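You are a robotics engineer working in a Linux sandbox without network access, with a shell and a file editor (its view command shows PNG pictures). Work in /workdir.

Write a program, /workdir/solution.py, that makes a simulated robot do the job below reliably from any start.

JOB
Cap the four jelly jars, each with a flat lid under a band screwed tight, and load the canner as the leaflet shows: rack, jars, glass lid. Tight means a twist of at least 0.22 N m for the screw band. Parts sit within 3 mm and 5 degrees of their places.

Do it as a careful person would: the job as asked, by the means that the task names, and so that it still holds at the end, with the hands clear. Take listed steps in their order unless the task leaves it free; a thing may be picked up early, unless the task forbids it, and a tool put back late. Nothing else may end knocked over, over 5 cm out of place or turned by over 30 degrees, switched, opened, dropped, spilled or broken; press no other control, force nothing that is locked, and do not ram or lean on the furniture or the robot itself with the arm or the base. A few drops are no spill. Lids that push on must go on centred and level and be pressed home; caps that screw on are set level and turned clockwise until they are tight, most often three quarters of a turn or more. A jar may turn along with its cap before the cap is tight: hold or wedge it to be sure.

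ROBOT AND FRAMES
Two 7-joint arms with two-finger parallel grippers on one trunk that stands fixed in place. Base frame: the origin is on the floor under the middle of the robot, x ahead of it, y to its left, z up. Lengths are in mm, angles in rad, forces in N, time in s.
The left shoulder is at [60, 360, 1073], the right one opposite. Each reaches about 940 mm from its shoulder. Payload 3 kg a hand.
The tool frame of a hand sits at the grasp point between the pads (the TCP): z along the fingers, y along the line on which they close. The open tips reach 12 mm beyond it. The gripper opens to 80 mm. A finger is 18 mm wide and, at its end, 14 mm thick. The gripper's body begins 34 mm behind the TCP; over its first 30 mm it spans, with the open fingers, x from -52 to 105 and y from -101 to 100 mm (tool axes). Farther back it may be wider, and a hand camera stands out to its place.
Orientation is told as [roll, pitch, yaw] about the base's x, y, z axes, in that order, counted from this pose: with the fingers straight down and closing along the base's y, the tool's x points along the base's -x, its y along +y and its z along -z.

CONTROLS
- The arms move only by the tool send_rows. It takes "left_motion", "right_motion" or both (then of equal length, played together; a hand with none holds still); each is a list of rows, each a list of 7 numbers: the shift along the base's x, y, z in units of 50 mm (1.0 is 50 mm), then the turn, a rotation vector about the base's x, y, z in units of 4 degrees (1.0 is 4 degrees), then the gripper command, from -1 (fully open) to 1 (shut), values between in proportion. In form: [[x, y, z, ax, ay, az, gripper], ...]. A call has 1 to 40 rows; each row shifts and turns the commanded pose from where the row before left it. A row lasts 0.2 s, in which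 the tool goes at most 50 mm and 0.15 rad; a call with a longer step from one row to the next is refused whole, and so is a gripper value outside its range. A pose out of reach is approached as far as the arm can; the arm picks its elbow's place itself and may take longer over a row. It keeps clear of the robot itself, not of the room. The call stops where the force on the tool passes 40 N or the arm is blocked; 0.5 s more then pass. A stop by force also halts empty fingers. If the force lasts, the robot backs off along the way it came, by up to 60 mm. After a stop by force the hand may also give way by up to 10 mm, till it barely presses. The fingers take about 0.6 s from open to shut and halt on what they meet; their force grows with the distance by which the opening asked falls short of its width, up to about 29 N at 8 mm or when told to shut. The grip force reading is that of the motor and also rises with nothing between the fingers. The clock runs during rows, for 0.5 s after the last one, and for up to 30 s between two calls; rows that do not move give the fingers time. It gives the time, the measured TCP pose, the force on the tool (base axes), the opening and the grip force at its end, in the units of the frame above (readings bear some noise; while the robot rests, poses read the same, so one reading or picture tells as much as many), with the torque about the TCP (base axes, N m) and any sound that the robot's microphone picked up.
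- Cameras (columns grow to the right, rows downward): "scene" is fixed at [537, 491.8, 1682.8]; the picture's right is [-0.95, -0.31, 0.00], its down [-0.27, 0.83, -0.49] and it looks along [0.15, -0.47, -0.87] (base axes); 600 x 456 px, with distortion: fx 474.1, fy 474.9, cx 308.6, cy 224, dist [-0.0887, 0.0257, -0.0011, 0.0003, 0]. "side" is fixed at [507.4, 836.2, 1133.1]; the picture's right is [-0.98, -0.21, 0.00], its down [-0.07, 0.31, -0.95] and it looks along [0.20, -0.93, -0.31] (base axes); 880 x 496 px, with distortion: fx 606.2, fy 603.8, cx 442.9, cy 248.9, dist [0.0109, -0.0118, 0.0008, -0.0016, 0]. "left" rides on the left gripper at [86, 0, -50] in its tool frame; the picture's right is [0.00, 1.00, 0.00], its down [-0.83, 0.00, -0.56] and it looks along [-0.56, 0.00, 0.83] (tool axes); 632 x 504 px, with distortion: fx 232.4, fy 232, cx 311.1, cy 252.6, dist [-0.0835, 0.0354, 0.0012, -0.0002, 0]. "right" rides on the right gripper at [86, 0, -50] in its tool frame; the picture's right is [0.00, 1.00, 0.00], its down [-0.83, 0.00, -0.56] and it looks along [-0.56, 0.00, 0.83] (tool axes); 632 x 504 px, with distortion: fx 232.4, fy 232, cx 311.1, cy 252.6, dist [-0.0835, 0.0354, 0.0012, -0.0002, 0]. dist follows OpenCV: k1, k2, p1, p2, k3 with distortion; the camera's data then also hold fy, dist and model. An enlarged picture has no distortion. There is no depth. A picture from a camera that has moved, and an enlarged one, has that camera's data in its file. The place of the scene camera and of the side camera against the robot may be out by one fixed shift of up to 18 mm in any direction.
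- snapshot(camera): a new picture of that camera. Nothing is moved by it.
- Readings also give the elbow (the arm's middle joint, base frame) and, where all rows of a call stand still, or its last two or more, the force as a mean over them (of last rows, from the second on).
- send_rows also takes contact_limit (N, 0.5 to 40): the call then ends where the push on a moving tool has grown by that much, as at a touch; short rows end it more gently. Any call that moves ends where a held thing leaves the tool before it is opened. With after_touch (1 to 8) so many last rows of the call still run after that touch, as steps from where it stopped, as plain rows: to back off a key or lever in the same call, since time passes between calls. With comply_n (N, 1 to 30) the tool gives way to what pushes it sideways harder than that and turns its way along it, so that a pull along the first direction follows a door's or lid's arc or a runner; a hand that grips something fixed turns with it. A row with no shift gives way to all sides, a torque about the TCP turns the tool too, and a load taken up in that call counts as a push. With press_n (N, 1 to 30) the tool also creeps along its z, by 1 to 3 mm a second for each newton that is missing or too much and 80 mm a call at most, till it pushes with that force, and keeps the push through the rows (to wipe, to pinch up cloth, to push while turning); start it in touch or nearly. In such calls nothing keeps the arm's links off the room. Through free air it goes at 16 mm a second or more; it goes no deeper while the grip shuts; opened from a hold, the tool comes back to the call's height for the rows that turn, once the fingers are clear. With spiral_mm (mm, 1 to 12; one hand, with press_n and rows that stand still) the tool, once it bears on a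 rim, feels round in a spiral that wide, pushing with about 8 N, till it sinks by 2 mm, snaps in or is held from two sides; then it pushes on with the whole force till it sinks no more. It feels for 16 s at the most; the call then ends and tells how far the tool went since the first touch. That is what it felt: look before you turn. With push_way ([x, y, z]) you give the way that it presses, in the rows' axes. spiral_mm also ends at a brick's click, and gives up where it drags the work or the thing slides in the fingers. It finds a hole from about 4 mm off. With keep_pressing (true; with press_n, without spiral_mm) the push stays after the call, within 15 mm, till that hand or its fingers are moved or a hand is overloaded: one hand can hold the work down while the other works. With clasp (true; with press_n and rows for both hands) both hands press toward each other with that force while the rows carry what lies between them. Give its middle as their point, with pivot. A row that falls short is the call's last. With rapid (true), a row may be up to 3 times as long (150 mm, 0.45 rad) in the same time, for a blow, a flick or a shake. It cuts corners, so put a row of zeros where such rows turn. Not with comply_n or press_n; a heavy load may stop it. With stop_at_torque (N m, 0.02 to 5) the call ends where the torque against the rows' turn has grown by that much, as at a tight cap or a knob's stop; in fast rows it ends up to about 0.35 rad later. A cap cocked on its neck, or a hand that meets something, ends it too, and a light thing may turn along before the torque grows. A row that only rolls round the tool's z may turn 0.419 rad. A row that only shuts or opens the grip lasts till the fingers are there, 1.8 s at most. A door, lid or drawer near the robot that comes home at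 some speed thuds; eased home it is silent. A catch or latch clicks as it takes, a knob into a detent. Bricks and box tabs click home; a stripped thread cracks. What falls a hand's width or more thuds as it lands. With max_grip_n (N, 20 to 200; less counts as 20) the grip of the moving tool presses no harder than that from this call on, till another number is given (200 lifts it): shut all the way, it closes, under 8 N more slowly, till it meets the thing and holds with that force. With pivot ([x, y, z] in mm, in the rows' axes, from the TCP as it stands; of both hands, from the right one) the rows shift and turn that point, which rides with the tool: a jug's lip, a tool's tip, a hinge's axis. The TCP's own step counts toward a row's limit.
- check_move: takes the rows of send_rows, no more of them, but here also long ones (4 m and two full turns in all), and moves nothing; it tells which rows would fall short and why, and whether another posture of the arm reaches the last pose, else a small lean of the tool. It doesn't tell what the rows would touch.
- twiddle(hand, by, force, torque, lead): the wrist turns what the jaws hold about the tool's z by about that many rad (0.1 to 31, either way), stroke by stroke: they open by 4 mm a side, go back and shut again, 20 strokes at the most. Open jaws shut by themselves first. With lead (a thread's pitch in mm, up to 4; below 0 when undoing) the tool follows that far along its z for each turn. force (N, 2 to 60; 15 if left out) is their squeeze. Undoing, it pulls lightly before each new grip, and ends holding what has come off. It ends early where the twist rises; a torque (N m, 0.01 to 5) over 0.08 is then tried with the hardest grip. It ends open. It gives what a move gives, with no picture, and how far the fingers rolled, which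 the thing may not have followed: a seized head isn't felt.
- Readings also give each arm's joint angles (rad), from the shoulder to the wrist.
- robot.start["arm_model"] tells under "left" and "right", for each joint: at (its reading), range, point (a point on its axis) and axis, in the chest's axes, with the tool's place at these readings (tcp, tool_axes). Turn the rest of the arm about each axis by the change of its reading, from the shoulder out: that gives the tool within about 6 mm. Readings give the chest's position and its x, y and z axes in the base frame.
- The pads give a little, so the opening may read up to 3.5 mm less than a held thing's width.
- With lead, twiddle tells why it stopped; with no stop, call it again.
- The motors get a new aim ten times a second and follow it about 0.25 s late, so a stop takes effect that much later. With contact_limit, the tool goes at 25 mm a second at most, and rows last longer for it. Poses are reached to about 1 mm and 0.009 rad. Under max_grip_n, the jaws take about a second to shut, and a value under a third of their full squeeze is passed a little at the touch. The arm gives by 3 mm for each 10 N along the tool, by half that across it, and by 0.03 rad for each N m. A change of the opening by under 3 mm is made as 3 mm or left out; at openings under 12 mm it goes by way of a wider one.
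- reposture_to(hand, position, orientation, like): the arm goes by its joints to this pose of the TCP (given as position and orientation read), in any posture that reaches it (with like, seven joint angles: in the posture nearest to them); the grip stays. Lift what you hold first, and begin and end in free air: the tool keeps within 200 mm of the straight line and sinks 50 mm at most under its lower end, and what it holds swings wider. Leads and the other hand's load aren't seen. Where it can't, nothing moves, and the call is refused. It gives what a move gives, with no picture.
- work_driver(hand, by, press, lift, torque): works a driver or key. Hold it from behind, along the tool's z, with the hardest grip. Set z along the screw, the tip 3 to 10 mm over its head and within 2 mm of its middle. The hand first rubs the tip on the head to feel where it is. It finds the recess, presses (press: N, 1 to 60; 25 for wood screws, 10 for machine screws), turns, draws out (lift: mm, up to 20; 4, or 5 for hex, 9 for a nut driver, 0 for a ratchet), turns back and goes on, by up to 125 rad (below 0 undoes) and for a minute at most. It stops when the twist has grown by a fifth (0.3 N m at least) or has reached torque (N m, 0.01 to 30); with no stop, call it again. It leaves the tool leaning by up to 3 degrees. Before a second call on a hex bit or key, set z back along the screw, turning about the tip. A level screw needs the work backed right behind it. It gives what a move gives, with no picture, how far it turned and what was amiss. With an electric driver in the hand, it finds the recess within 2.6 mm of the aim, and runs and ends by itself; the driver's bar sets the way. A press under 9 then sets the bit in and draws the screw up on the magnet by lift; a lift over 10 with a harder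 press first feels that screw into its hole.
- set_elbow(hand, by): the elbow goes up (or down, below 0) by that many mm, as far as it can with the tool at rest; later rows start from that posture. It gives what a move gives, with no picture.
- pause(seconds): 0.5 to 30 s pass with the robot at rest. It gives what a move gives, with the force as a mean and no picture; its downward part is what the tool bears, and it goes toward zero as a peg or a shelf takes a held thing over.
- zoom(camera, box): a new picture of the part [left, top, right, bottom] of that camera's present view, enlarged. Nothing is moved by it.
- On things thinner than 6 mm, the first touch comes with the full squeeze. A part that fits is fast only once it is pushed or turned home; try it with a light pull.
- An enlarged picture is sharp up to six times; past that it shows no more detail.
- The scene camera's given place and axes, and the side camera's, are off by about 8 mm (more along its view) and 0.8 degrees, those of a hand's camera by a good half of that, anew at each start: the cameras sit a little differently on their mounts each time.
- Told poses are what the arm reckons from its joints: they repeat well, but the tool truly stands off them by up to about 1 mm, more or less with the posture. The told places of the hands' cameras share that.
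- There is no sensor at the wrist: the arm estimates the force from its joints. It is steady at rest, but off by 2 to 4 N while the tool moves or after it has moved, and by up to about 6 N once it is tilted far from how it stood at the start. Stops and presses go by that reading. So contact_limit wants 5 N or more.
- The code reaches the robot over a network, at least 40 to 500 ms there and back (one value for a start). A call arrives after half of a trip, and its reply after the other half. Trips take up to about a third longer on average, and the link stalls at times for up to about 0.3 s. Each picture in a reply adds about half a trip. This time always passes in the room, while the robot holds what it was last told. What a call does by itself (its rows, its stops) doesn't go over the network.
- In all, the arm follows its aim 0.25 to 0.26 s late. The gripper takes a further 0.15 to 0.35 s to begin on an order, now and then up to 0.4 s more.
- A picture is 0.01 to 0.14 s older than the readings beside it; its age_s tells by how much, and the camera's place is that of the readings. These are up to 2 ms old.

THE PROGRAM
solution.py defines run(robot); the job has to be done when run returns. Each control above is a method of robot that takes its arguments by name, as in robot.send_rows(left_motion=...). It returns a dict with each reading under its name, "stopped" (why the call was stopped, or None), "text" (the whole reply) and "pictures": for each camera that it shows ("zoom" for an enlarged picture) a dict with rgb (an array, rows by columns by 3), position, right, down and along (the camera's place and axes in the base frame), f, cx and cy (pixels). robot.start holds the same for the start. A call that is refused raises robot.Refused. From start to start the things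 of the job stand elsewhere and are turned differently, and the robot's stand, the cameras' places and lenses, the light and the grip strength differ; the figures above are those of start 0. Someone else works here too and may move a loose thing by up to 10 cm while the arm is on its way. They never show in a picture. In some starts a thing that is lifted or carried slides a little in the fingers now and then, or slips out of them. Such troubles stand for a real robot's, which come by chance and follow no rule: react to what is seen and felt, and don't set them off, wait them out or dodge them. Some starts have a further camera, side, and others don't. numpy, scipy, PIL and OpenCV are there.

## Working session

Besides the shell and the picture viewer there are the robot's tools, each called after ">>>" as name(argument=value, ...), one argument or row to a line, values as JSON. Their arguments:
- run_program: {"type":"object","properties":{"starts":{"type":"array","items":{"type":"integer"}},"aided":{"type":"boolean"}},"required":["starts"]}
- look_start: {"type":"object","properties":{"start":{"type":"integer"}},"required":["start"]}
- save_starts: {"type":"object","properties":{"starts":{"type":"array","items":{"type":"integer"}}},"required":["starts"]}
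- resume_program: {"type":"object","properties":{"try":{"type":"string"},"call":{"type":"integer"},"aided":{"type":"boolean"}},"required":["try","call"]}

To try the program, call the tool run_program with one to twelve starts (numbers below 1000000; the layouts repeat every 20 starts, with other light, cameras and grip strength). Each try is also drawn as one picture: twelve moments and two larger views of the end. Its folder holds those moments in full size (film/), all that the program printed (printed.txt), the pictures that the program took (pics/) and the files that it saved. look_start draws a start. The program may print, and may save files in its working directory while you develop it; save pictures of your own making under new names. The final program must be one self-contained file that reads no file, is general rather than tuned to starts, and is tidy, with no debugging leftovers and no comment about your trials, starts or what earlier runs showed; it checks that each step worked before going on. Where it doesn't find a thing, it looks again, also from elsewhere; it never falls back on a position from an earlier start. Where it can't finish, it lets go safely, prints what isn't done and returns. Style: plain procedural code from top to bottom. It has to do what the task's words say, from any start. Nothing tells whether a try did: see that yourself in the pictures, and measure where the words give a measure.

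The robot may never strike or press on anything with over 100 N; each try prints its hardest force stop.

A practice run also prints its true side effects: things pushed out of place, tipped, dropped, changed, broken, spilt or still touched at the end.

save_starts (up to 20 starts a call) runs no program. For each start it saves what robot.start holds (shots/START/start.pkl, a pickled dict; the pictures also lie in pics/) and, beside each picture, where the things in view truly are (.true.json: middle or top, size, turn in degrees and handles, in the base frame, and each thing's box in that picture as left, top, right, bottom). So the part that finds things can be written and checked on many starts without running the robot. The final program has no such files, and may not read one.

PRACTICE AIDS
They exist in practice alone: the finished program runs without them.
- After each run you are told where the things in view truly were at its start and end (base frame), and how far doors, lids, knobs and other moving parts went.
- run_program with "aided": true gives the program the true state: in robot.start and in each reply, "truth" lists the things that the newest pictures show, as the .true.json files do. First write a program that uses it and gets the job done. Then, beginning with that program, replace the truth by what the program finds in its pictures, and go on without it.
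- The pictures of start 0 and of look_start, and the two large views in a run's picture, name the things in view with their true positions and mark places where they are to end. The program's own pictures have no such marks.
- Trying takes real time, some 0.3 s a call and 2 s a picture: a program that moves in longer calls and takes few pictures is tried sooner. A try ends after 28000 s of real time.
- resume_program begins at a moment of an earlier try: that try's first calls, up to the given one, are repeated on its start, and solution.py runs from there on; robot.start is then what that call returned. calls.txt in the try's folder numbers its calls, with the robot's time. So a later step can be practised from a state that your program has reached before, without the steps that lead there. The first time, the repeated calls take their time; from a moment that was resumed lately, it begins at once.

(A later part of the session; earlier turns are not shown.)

View /workdir/v/sc0.png

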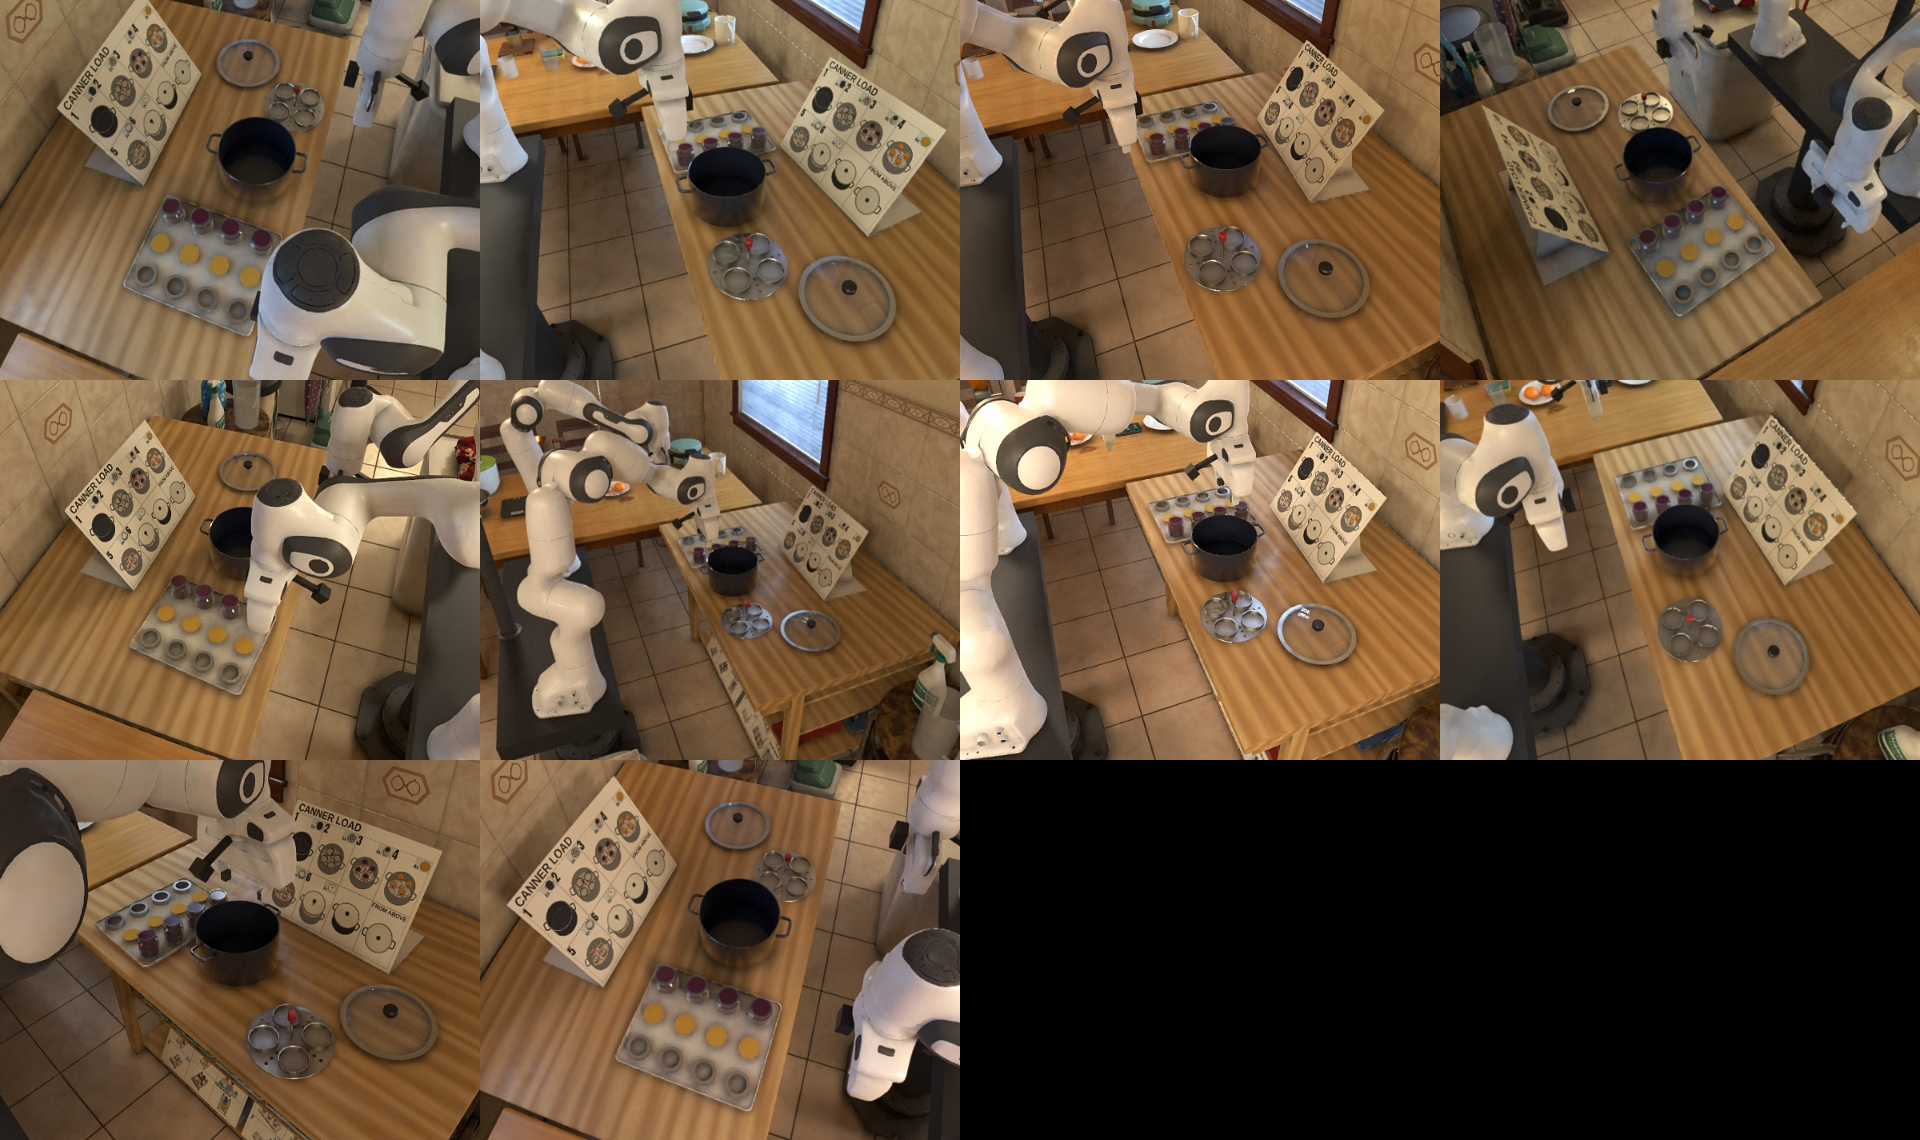

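```bash
cd /workdir; cat > lib0.py <<'E'
import numpy as np, cv2, pickle
from scipy.spatial.transform import Rotation as Rot
R0=np.diag([-1.,1.,-1.])
S={}
def upd(r):
    S['last']=r
    for k,v in r.items():
        if k not in('pictures','text'): S[k]=v
    return r
def ori(rpy): return Rot.from_euler('xyz',rpy).as_matrix()@R0
def pose(h): return np.array(S[h+'_position'],float), ori(S[h+'_orientation'])
G={'left':-1,'right':-1}
def rows_to(h,p,R,g=None,step=40,ang=0.12):
    p0,Rc=pose(h)
    if g is not None: G[h]=g
    d=np.array(p,float)-p0
    rv=Rot.from_matrix(R@Rc.T).as_rotvec()
    n=int(max(1,np.ceil(np.linalg.norm(d)/step),np.ceil(np.linalg.norm(rv)/ang)))
    return [list(d/n/50)+list(np.degrees(rv)/n/4)+[G[h]] for i in range(n)]
def move(robot,h,p,rpy=(0,0,0),g=None,step=40,**kw):
    R=ori(rpy) if np.shape(rpy)==(3,) else rpy
    rows=rows_to(h,p,R,g,step)
    while rows:
        r=upd(robot.send_rows(**{h+'_motion':rows[:40]},**kw)); rows=rows[40:]
        if r['stopped']: break
    print('move',h,np.round(p,1),'->',r[h+'_position'],r[h+'_orientation'],'F',r[h+'_wrist_force'],'M',r[h+'_moment'],'w',r[h+'_width'],'stop',r['stopped'],'t',r['time'])
    return r
def proj(c,P):
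    P=np.atleast_2d(P)-c['position']
    x=P@c['right']/(P@c['along']); y=P@c['down']/(P@c['along'])
    if 'dist' in c:
        k1,k2,p1,p2,k3=c['dist']; r2=x*x+y*y; f=1+k1*r2+k2*r2*r2+k3*r2**3
        x,y=x*f+2*p1*x*y+p2*(r2+2*x*x), y*f+p1*(r2+2*y*y)+2*p2*x*y
    return np.c_[c['f']*x+c['cx'],c.get('fy',c['f'])*y+c['cy']]
def zoom_at(robot,cam,c,P,half):
    u,v=proj(c,P)[0]
    H,W=c['rgb'].shape[:2]
    b=[int(max(0,u-half)),int(max(0,v-half)),int(min(W,u+half)),int(min(H,v+half))]
    return robot.zoom(camera=cam,box=b)
E
cat lib0.py > solution.py; cat >> solution.py <<'E'
def run(robot):
    upd(robot.start)
    r=move(robot,'right',[750,-60,1050],(0,-0.45,0))
    print(r['text']); print(list(r['pictures']), [k for k in r])
    c=robot.snapshot(camera='right')['pictures']['right']
    r=robot.zoom(camera='right',box=[200,130,430,330])
    print(r['text']); print({k:(v if k!='rgb' else v.shape) for k,v in r['pictures']['zoom'].items()})
    move(robot,'right',[750,-60,1050],(0,0,0))
    move(robot,'right',[620,-278,930],(0,0,0))
    c=robot.snapshot(camera='right')['pictures']['right']
    zoom_at(robot,'right',c,[650,-278,770],110)
    move(robot,'right',[800,-400,900],(0,0,0))
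    c=robot.snapshot(camera='right')['pictures']['right']
    zoom_at(robot,'right',c,[840,-400,770],130)
    move(robot,'right',[700,-200,960],(0,0,0))
    move(robot,'right',[697,-32,960],(0,0,0))
    c=robot.snapshot(camera='right')['pictures']['right']
    zoom_at(robot,'right',c,[697,-32,800],140)
    move(robot,'right',[600,-300,1000],(0,0,0))
    move(robot,'left',[620,255,850],(0,0,0))
    c=robot.snapshot(camera='left')['pictures']['left']
    zoom_at(robot,'left',c,[621,255,765],55)
    zoom_at(robot,'left',c,[619,172,790],75)
    zoom_at(robot,'left',c,[624,338,765],55)
    c=robot.snapshot(camera='side')['pictures']['side']
    zoom_at(robot,'side',c,[700,255,775],70)
E
```

```text
(no output)
```

>>> run_program(
  starts=[0],
  aided=true,
)

```text
start 0: the program ran to its end; ended at 23 s after 22 calls; force stops 0; side effects: none; picture: runs/002_start0/film.png
truly, at the start (base frame, mm): enamel canner middle [697.0, -32.0, 800.0], turned 3.0 degrees; jar rack middle [650.0, -278.0, 792.0], turned -89.0 degrees; glass canner lid middle [840.0, -400.0, 771.0], turned -90.0 degrees; grape jelly jar middle [619.0, 172.0, 784.0], turned -92.0 degrees; flat jar lid middle [621.0, 255.0, 765.0], turned -92.0 degrees; grape jelly jar middle [699.0, 170.0, 784.0], turned -92.0 degrees; flat jar lid middle [701.0, 253.0, 765.0], turned -92.0 degrees; grape jelly jar middle [779.0, 167.0, 784.0], turned -92.0 degrees; flat jar lid middle [781.0, 250.0, 765.0], turned -92.0 degrees; grape jelly jar middle [859.0, 165.0, 784.0], turned -92.0 degrees; flat jar lid middle [861.0, 248.0, 765.0], turned -92.0 degrees; screw band middle [624.0, 338.0, 761.0], turned -92.0 degrees; screw band middle [704.0, 336.0, 761.0], turned -92.0 degrees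; screw band middle [784.0, 333.0, 761.0], turned -92.0 degrees; screw band middle [864.0, 331.0, 761.0], turned -92.0 degrees; canning tray middle [741.0, 251.0, 756.0], turned -92.0 degrees
truly, at the end (base frame, mm): enamel canner middle [697.0, -32.0, 800.0], turned 3.0 degrees; jar rack middle [650.0, -278.0, 792.0], turned -89.0 degrees; glass canner lid middle [840.0, -400.0, 771.0], turned -90.0 degrees; grape jelly jar middle [619.0, 172.0, 784.0], turned -92.0 degrees; flat jar lid middle [621.0, 255.0, 765.0], turned -92.0 degrees; grape jelly jar middle [699.0, 170.0, 784.0], turned -92.0 degrees; flat jar lid middle [701.0, 253.0, 765.0], turned -92.0 degrees; grape jelly jar middle [779.0, 167.0, 784.0], turned -92.0 degrees; flat jar lid middle [781.0, 250.0, 765.0], turned -92.0 degrees; grape jelly jar middle [859.0, 165.0, 784.0], turned -92.0 degrees; flat jar lid middle [861.0, 248.0, 765.0], turned -92.0 degrees; screw band middle [624.0, 338.0, 761.0], turned -92.0 degrees; screw band middle [704.0, 336.0, 761.0], turned -92.0 degrees; screw band middle [784.0, 333.0, 761.0], turned -92.0 degrees; screw band middle [864.0, 331.0, 761.0], turned -92.0 degrees; canning tray middle [741.0, 251.0, 756.0], turned -92.0 degrees
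p None t 2.1
time: 2.1
left_position: [520.5, 390.8, 1079.6]
left_orientation: [0.0, 0.0, 0.0]
left_wrist_force: [-0.4, 0.1, -0.3]
left_moment: [-0.05, -0.01, -0.03]
left_width: 80.0
left_gripper_force: 0.0
left_joint angles: [-0.058, -0.264, -0.009, 2.337, -0.002, 1.068, -0.065]
left_elbow: [56.9, 361.0, 1399.8]
right_position: [750.2, -59.4, 1050.4]
right_orientation: [-0.002, -0.447, 0.003]
right_wrist_force: [-1.5, -0.7, 1.7]
right_moment: [0.17, -0.14, 0.28]
right_width: 80.0
right_gripper_force: 0.0
right_joint angles: [0.435, 0.464, 0.0, 1.609, -0.293, 0.681, 0.625]
right_elbow: [254.9, -268.9, 1318.8]
right joints allow a turn about the tool's z of: [2.094, -4.538]
chest position: [-0.1, 0.3, 1072.9]
chest axes: [[1.0, 0.0, 0.0002], [0.0, 1.0, 0.0], [-0.0002, 0.0, 1.0]]
[] ['stopped', 'text', 'time', 'left_position', 'left_orientation', 'left_wrist_force', 'left_moment', 'left_width', 'left_gripper_force', 'left_joint angles', 'left_elbow', 'right_position', 'right_orientation', 'right_wrist_force', 'right_moment', 'right_width', 'right_gripper_force', 'right_joint angles', 'right_elbow', "right joints allow a turn about the tool's z of", 'chest position', 'chest axes', 'truth', 'pictures']
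2.43 times; it has an f, cx and cy of its own
{'position': array([ 651.4,  -59.7, 1057.2]), 'right': array([-0.0032,  1.    , -0.0024]), 'down': array([0.4993, 0.0037, 0.8665]), 'along': array([ 0.8665,  0.0016, -0.4993]), 'f': 565.0, 'cx': 305.7, 'cy': 310.7, 'age_s': 0.036, 'rgb': (504, 632, 3)}
move right [ 750  -60 1050] -> [749.5, -60.7, 1048.9] [0.004, 0.0, -0.002] F [-0.3, -1.3, -0.5] M [0.22, -0.03, 0.12] w 80.0 stop None t 4.4
move right [ 620 -278  930] -> [620.0, -277.6, 930.3] [-0.002, -0.007, -0.002] F [-0.8, -2.1, -0.7] M [0.34, 0.09, 0.12] w 80.0 stop None t 6.6
move right [ 800 -400  900] -> [799.7, -400.4, 899.7] [-0.003, 0.003, -0.001] F [-1.2, -2.0, 1.1] M [0.25, -0.11, 0.05] w 80.0 stop None t 9.5
move right [ 700 -200  960] -> [699.8, -199.4, 959.5] [-0.005, 0.002, -0.003] F [-2.7, -0.9, 0.5] M [0.1, -0.14, 0.12] w 80.0 stop None t 12.2
move right [697 -32 960] -> [697.5, -32.5, 961.1] [0.007, -0.002, 0.003] F [-2.3, -2.2, -0.2] M [0.27, -0.25, 0.13] w 80.0 stop None t 13.9
move right [ 600 -300 1000] -> [599.8, -299.3, 999.9] [0.003, 0.0, 0.005] F [0.9, -1.4, 0.1] M [0.33, 0.15, 0.0] w 80.0 stop None t 17.1
move left [620 255 850] -> [619.5, 255.2, 850.0] [0.0, 0.002, 0.0] F [-1.4, -1.1, -0.4] M [0.14, -0.22, -0.01] w 80.0 stop None t 20.2
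```

```bash
cd /workdir; ls -R runs/002_start0; cat runs/002_start0/calls.txt
```

```text
runs/002_start0:
calls.txt
film
film.png
pics
printed.txt
solution.py

runs/002_start0/film:
00_0s.png
01_0s.png
02_7s.png
03_7s.png
04_7s.png
05_12s.png
06_12s.png
07_20s.png
08_20s.png
09_20s.png
10_23s.png
11_23s.png

runs/002_start0/pics:
000_left.json
000_left.png
000_right.json
000_right.png
000_scene.json
000_scene.png
000_side.json
000_side.png
002_right.json
002_right.png
003_zoom.json
003_zoom.png
007_right.json
007_right.png
008_zoom.json
008_zoom.png
010_right.json
010_right.png
011_zoom.json
011_zoom.png
015_right.json
015_right.png
016_zoom.json
016_zoom.png
020_left.json
020_left.png
021_zoom.json
021_zoom.png
022_zoom.json
022_zoom.png
023_zoom.json
023_zoom.png
024_side.json
024_side.png
025_zoom.json
025_zoom.png
1 2.1 s send_rows
2 2.4 s snapshot
3 2.8 s zoom
4 4.4 s send_rows
5 6.6 s send_rows
6 6.8 s snapshot
7 7.2 s zoom
8 9.5 s send_rows
9 9.8 s snapshot
10 10.1 s zoom
11 12.2 s send_rows
12 13.9 s send_rows
13 14.2 s snapshot
14 14.6 s zoom
15 17.1 s send_rows
16 20.2 s send_rows
17 20.4 s snapshot
18 20.8 s zoom
19 21.2 s zoom
20 21.6 s zoom
21 21.9 s snapshot
22 22.3 s zoom
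```

View /workdir/runs/002_start0/pics/003_zoom.png

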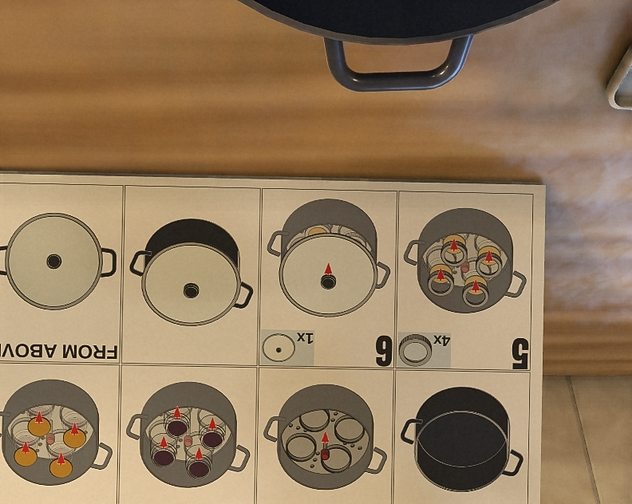

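```bash
cd /workdir; cat > mont.py <<'E'
import sys,cv2,numpy as np
out=sys.argv[1]; n=int(sys.argv[2]); fs=sys.argv[3:]
ims=[cv2.imread(f) for f in fs]
H=max(i.shape[0] for i in ims); W=max(i.shape[1] for i in ims)
T=[]
for i,f in zip(ims,fs):
    t=np.zeros((H,W,3),np.uint8); t[:i.shape[0],:i.shape[1]]=i; cv2.putText(t,f.split('/')[-1][:-4],(3,14),0,0.5,(0,255,0),1); T.append(t)
while len(T)%n: T.append(np.zeros((H,W,3),np.uint8))
cv2.imwrite(out,np.vstack([np.hstack(T[i:i+n]) for i in range(0,len(T),n)]))
E
P=runs/002_start0/pics; python3 mont.py v/a.png 3 $P/008_zoom.png $P/011_zoom.png $P/016_zoom.png $P/021_zoom.png $P/022_zoom.png $P/023_zoom.png
```

```text
(no output)
```

View /workdir/v/a.png

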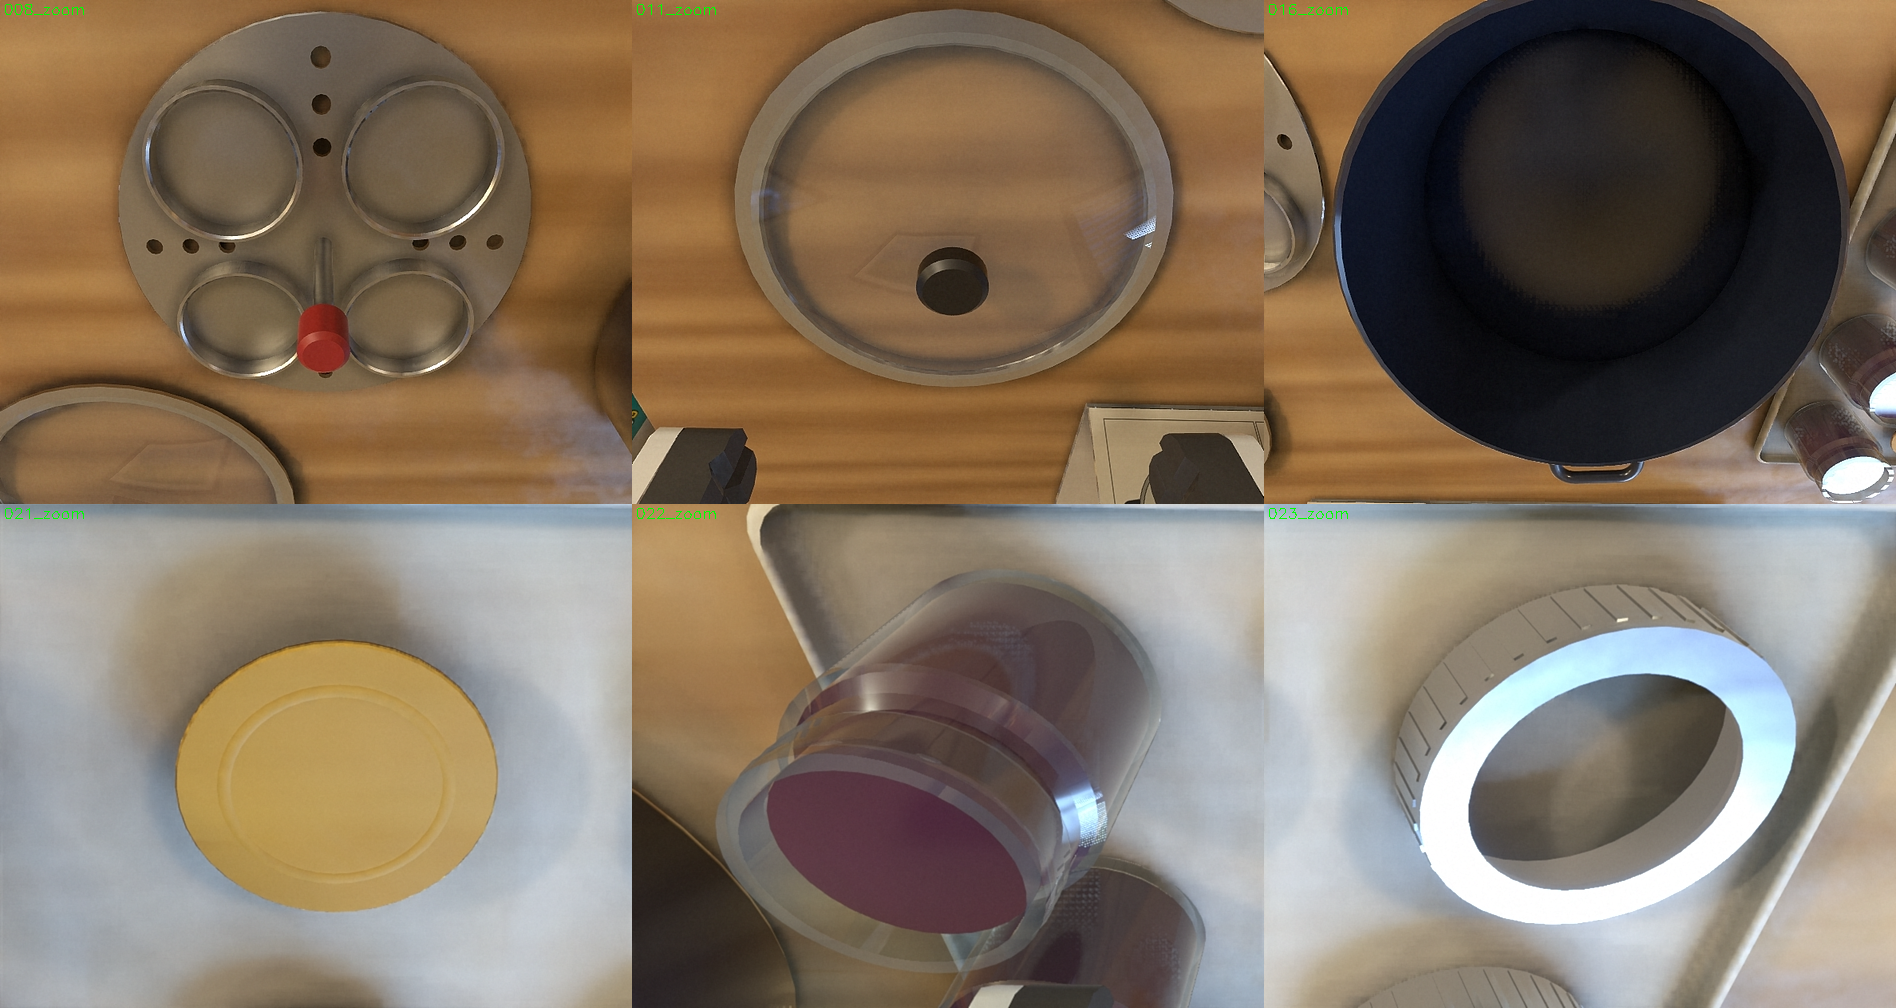

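View /workdir/runs/002_start0/pics/025_zoom.png

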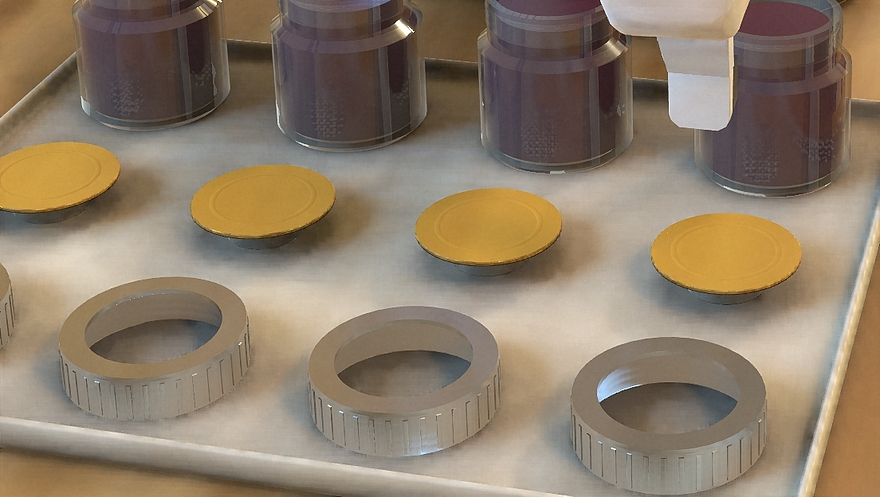

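View /workdir/runs/002_start0/film.png

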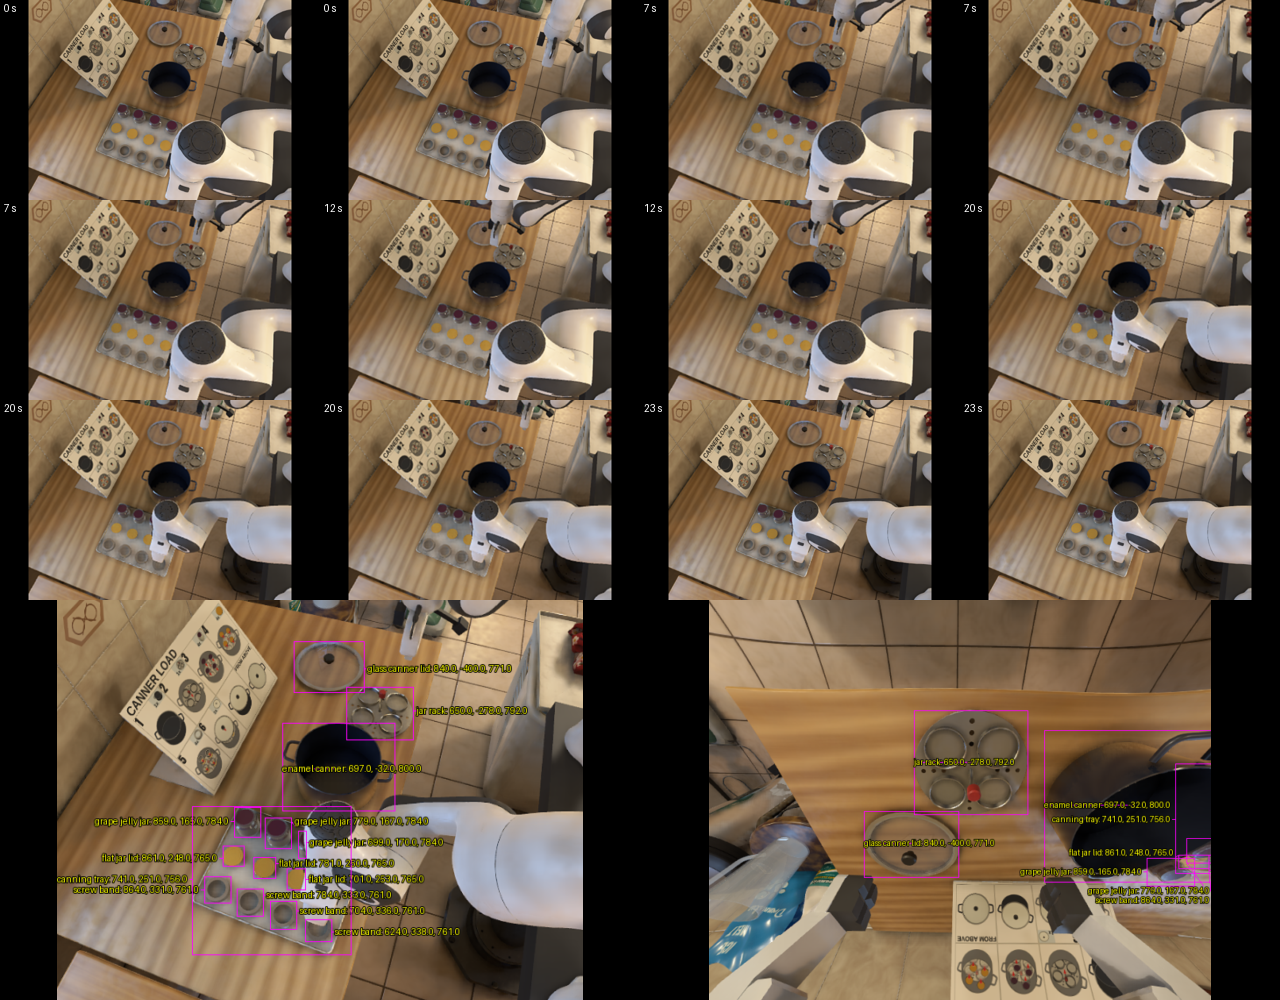

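```bash
cd /workdir; cat lib0.py > solution.py; cat >> solution.py <<'E'
LOG=[]
def shot(robot,h,tag,P=None,half=None):
    if P is None: r=robot.snapshot(camera=h); c=r['pictures'][h]; S['cam'+h]=c
    else: r=zoom_at(robot,h,S['cam'+h],P,half); c=r['pictures']['zoom']
    LOG.append((tag,h,pose(h),c))
    return r
def run(robot):
    upd(robot.start)
    move(robot,'right',[800,-150,1000],(0,-0.35,0))
    r=shot(robot,'right','leaf'); print(r['text'],list(r))
    robot.zoom(camera='right',box=[200,230,440,420])
    move(robot,'right',[600,-300,1000],(0,0,0))
    for p,rpy in (([720,255,900],(0,0,0)),([720,255,900],(0,0,1.2)),([720,255,900],(0,0,-1.2)),([720,255,860],(0,0.4,0)),([720,255,980],(0,0,0)),([720,255,860],(0.3,0,0.5))):
        move(robot,'left',p,rpy)
        shot(robot,'left','cal')
        shot(robot,'left','calz',[740,250,765],110)
    move(robot,'left',[619,172,900],(0,0,0))
    move(robot,'left',[619,172,850],(0,0,0))
    shot(robot,'left','jar'); shot(robot,'left','jarz',[619,172,795],60)
    move(robot,'left',[619,172,850],(0,0,0),g=-0.25); upd(robot.pause(seconds=1))
    print(S['left_width'])
    shot(robot,'left','fing'); robot.zoom(camera='left',box=[200,280,420,450])
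    move(robot,'left',[619,172,850],(0,0,0),g=1); upd(robot.pause(seconds=1))
    print(S['left_width'],S['left_gripper_force'])
    shot(robot,'left','fing'); robot.zoom(camera='left',box=[250,310,370,410])
    c=robot.snapshot(camera='side')['pictures']['side']
    zoom_at(robot,'side',c,[619,172,830],74)
    move(robot,'left',[619,172,850],(0,0,0),g=-1)
    move(robot,'left',[624,338,850],(0,0,0))
    move(robot,'left',[624,338,800],(0,0,0))
    shot(robot,'left','band'); shot(robot,'left','bandz',[624,338,765],65)
    pickle.dump(LOG,open('log.pkl','wb'))
E
```

```text
(no output)
```

>>> run_program(
  starts=[0],
)

```text
start 0: the program ran to its end; ended at 45 s after 41 calls; force stops 0; side effects: none; picture: runs/003_start0/film.png
truly, at the start (base frame, mm): enamel canner middle [697.0, -32.0, 800.0], turned 3.0 degrees; jar rack middle [650.0, -278.0, 792.0], turned -89.0 degrees; glass canner lid middle [840.0, -400.0, 771.0], turned -90.0 degrees; grape jelly jar middle [619.0, 172.0, 784.0], turned -92.0 degrees; flat jar lid middle [621.0, 255.0, 765.0], turned -92.0 degrees; grape jelly jar middle [699.0, 170.0, 784.0], turned -92.0 degrees; flat jar lid middle [701.0, 253.0, 765.0], turned -92.0 degrees; grape jelly jar middle [779.0, 167.0, 784.0], turned -92.0 degrees; flat jar lid middle [781.0, 250.0, 765.0], turned -92.0 degrees; grape jelly jar middle [859.0, 165.0, 784.0], turned -92.0 degrees; flat jar lid middle [861.0, 248.0, 765.0], turned -92.0 degrees; screw band middle [624.0, 338.0, 761.0], turned -92.0 degrees; screw band middle [704.0, 336.0, 761.0], turned -92.0 degrees; screw band middle [784.0, 333.0, 761.0], turned -92.0 degrees; screw band middle [864.0, 331.0, 761.0], turned -92.0 degrees; canning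 tray middle [741.0, 251.0, 756.0], turned -92.0 degrees
truly, at the end (base frame, mm): enamel canner middle [697.0, -32.0, 800.0], turned 3.0 degrees; jar rack middle [650.0, -278.0, 792.0], turned -89.0 degrees; glass canner lid middle [840.0, -400.0, 771.0], turned -90.0 degrees; grape jelly jar middle [619.0, 172.0, 784.0], turned -92.0 degrees; flat jar lid middle [621.0, 255.0, 765.0], turned -92.0 degrees; grape jelly jar middle [699.0, 170.0, 784.0], turned -92.0 degrees; flat jar lid middle [701.0, 253.0, 765.0], turned -92.0 degrees; grape jelly jar middle [779.0, 167.0, 784.0], turned -92.0 degrees; flat jar lid middle [781.0, 250.0, 765.0], turned -92.0 degrees; grape jelly jar middle [859.0, 165.0, 784.0], turned -92.0 degrees; flat jar lid middle [861.0, 248.0, 765.0], turned -92.0 degrees; screw band middle [624.0, 338.0, 761.0], turned -92.0 degrees; screw band middle [704.0, 336.0, 761.0], turned -92.0 degrees; screw band middle [784.0, 333.0, 761.0], turned -92.0 degrees; screw band middle [864.0, 331.0, 761.0], turned -92.0 degrees; canning tray middle [741.0, 251.0, 756.0], turned -92.0 degrees
move right [ 800 -150 1000] -> [800.0, -150.4, 999.7] [0.0, -0.347, 0.002] F [-2.9, 1.1, 0.3] M [-0.05, -0.07, 0.26] w 80.0 stop None t 2.5
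taken ['stopped', 'text', 'taken', 'pictures']
move right [ 600 -300 1000] -> [599.6, -300.1, 999.5] [-0.002, -0.009, -0.002] F [-0.5, -0.8, 1.2] M [0.21, 0.01, 0.1] w 80.0 stop None t 5.6
move left [720 255 900] -> [719.3, 255.8, 900.0] [0.002, 0.005, 0.0] F [-1.3, 0.5, 0.7] M [0.04, -0.02, -0.08] w 80.0 stop None t 7.9
move left [720 255 900] -> [720.5, 254.0, 900.0] [0.002, -0.009, 1.206] F [-0.2, 0.4, -0.2] M [-0.09, 0.0, -0.09] w 80.0 stop None t 11.6
move left [720 255 900] -> [720.9, 253.7, 900.2] [-0.002, 0.003, -1.204] F [0.1, 0.7, 0.3] M [0.03, 0.09, 0.08] w 80.0 stop None t 17.4
move left [720 255 860] -> [719.6, 255.1, 859.3] [-0.005, 0.398, 0.0] F [-1.3, -0.1, 0.3] M [-0.15, -0.16, -0.17] w 80.0 stop None t 21.1
move left [720 255 980] -> [719.9, 255.4, 980.9] [0.002, -0.002, 0.0] F [-1.2, -0.3, -0.4] M [0.03, -0.08, 0.07] w 80.0 stop None t 23.7
move left [720 255 860] -> [720.0, 253.9, 859.3] [0.298, 0.002, 0.499] F [-0.7, -2.0, 0.0] M [0.11, -0.03, 0.11] w 80.0 stop None t 26.5
move left [619 172 900] -> [618.5, 172.9, 899.9] [0.004, 0.001, 0.003] F [-0.2, 0.1, -0.8] M [-0.1, 0.03, -0.04] w 80.0 stop None t 29.1
move left [619 172 850] -> [619.1, 171.4, 850.3] [0.004, 0.0, 0.002] F [-0.4, -0.2, 0.9] M [0.05, -0.05, 0.0] w 80.0 stop None t 30.2
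move left [619 172 850] -> [618.9, 172.0, 850.0] [-0.005, -0.002, -0.007] F [-0.4, -0.7, 0.5] M [0.13, -0.08, -0.01] w 50.0 stop None t 32.5
50.0
move left [619 172 850] -> [619.8, 172.0, 849.3] [0.004, 0.0, 0.007] F [0.0, -0.2, 0.1] M [0.06, -0.01, -0.02] w 0.0 stop None t 36.8
0.0 22.6
move left [619 172 850] -> [618.7, 172.4, 850.6] [-0.005, 0.003, -0.002] F [1.0, -0.3, -1.7] M [0.06, 0.22, -0.05] w 80.0 stop None t 41.7
move left [624 338 850] -> [623.7, 337.6, 850.2] [0.0, -0.002, -0.004] F [-0.7, -1.0, 0.0] M [0.02, -0.02, 0.03] w 80.0 stop None t 43.4
move left [624 338 800] -> [625.0, 337.9, 800.2] [0.0, 0.003, -0.002] F [-0.3, -0.4, 0.3] M [0.1, 0.05, 0.07] w 80.0 stop None t 44.6
```

```bash
cd /workdir; P=runs/003_start0/pics; ls $P/*.png | tr '\n' ' '; ls runs/003_start0; python3 -c "
import cv2
i=cv2.imread('$P/003_zoom.png'); cv2.imwrite('v/a.png',cv2.resize(i[::-1,::-1],None,fx=1.6,fy=1.6,interpolation=cv2.INTER_CUBIC))"; python3 mont.py v/b.png 3 $(ls $P/*.png | tail -10 | grep -v side)
```

```text
runs/003_start0/pics/000_left.png runs/003_start0/pics/000_right.png runs/003_start0/pics/000_scene.png runs/003_start0/pics/000_side.png runs/003_start0/pics/002_right.png runs/003_start0/pics/003_zoom.png runs/003_start0/pics/007_left.png runs/003_start0/pics/008_zoom.png runs/003_start0/pics/011_left.png runs/003_start0/pics/012_zoom.png runs/003_start0/pics/015_left.png runs/003_start0/pics/016_zoom.png runs/003_start0/pics/018_left.png runs/003_start0/pics/019_zoom.png runs/003_start0/pics/022_left.png runs/003_start0/pics/023_zoom.png runs/003_start0/pics/025_left.png runs/003_start0/pics/026_zoom.png runs/003_start0/pics/030_left.png runs/003_start0/pics/031_zoom.png runs/003_start0/pics/035_left.png runs/003_start0/pics/036_zoom.png runs/003_start0/pics/039_left.png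 runs/003_start0/pics/040_zoom.png runs/003_start0/pics/042_side.png runs/003_start0/pics/043_zoom.png runs/003_start0/pics/048_left.png runs/003_start0/pics/049_zoom.png calls.txt
film
film.png
log.pkl
pics
printed.txt
solution.py
```

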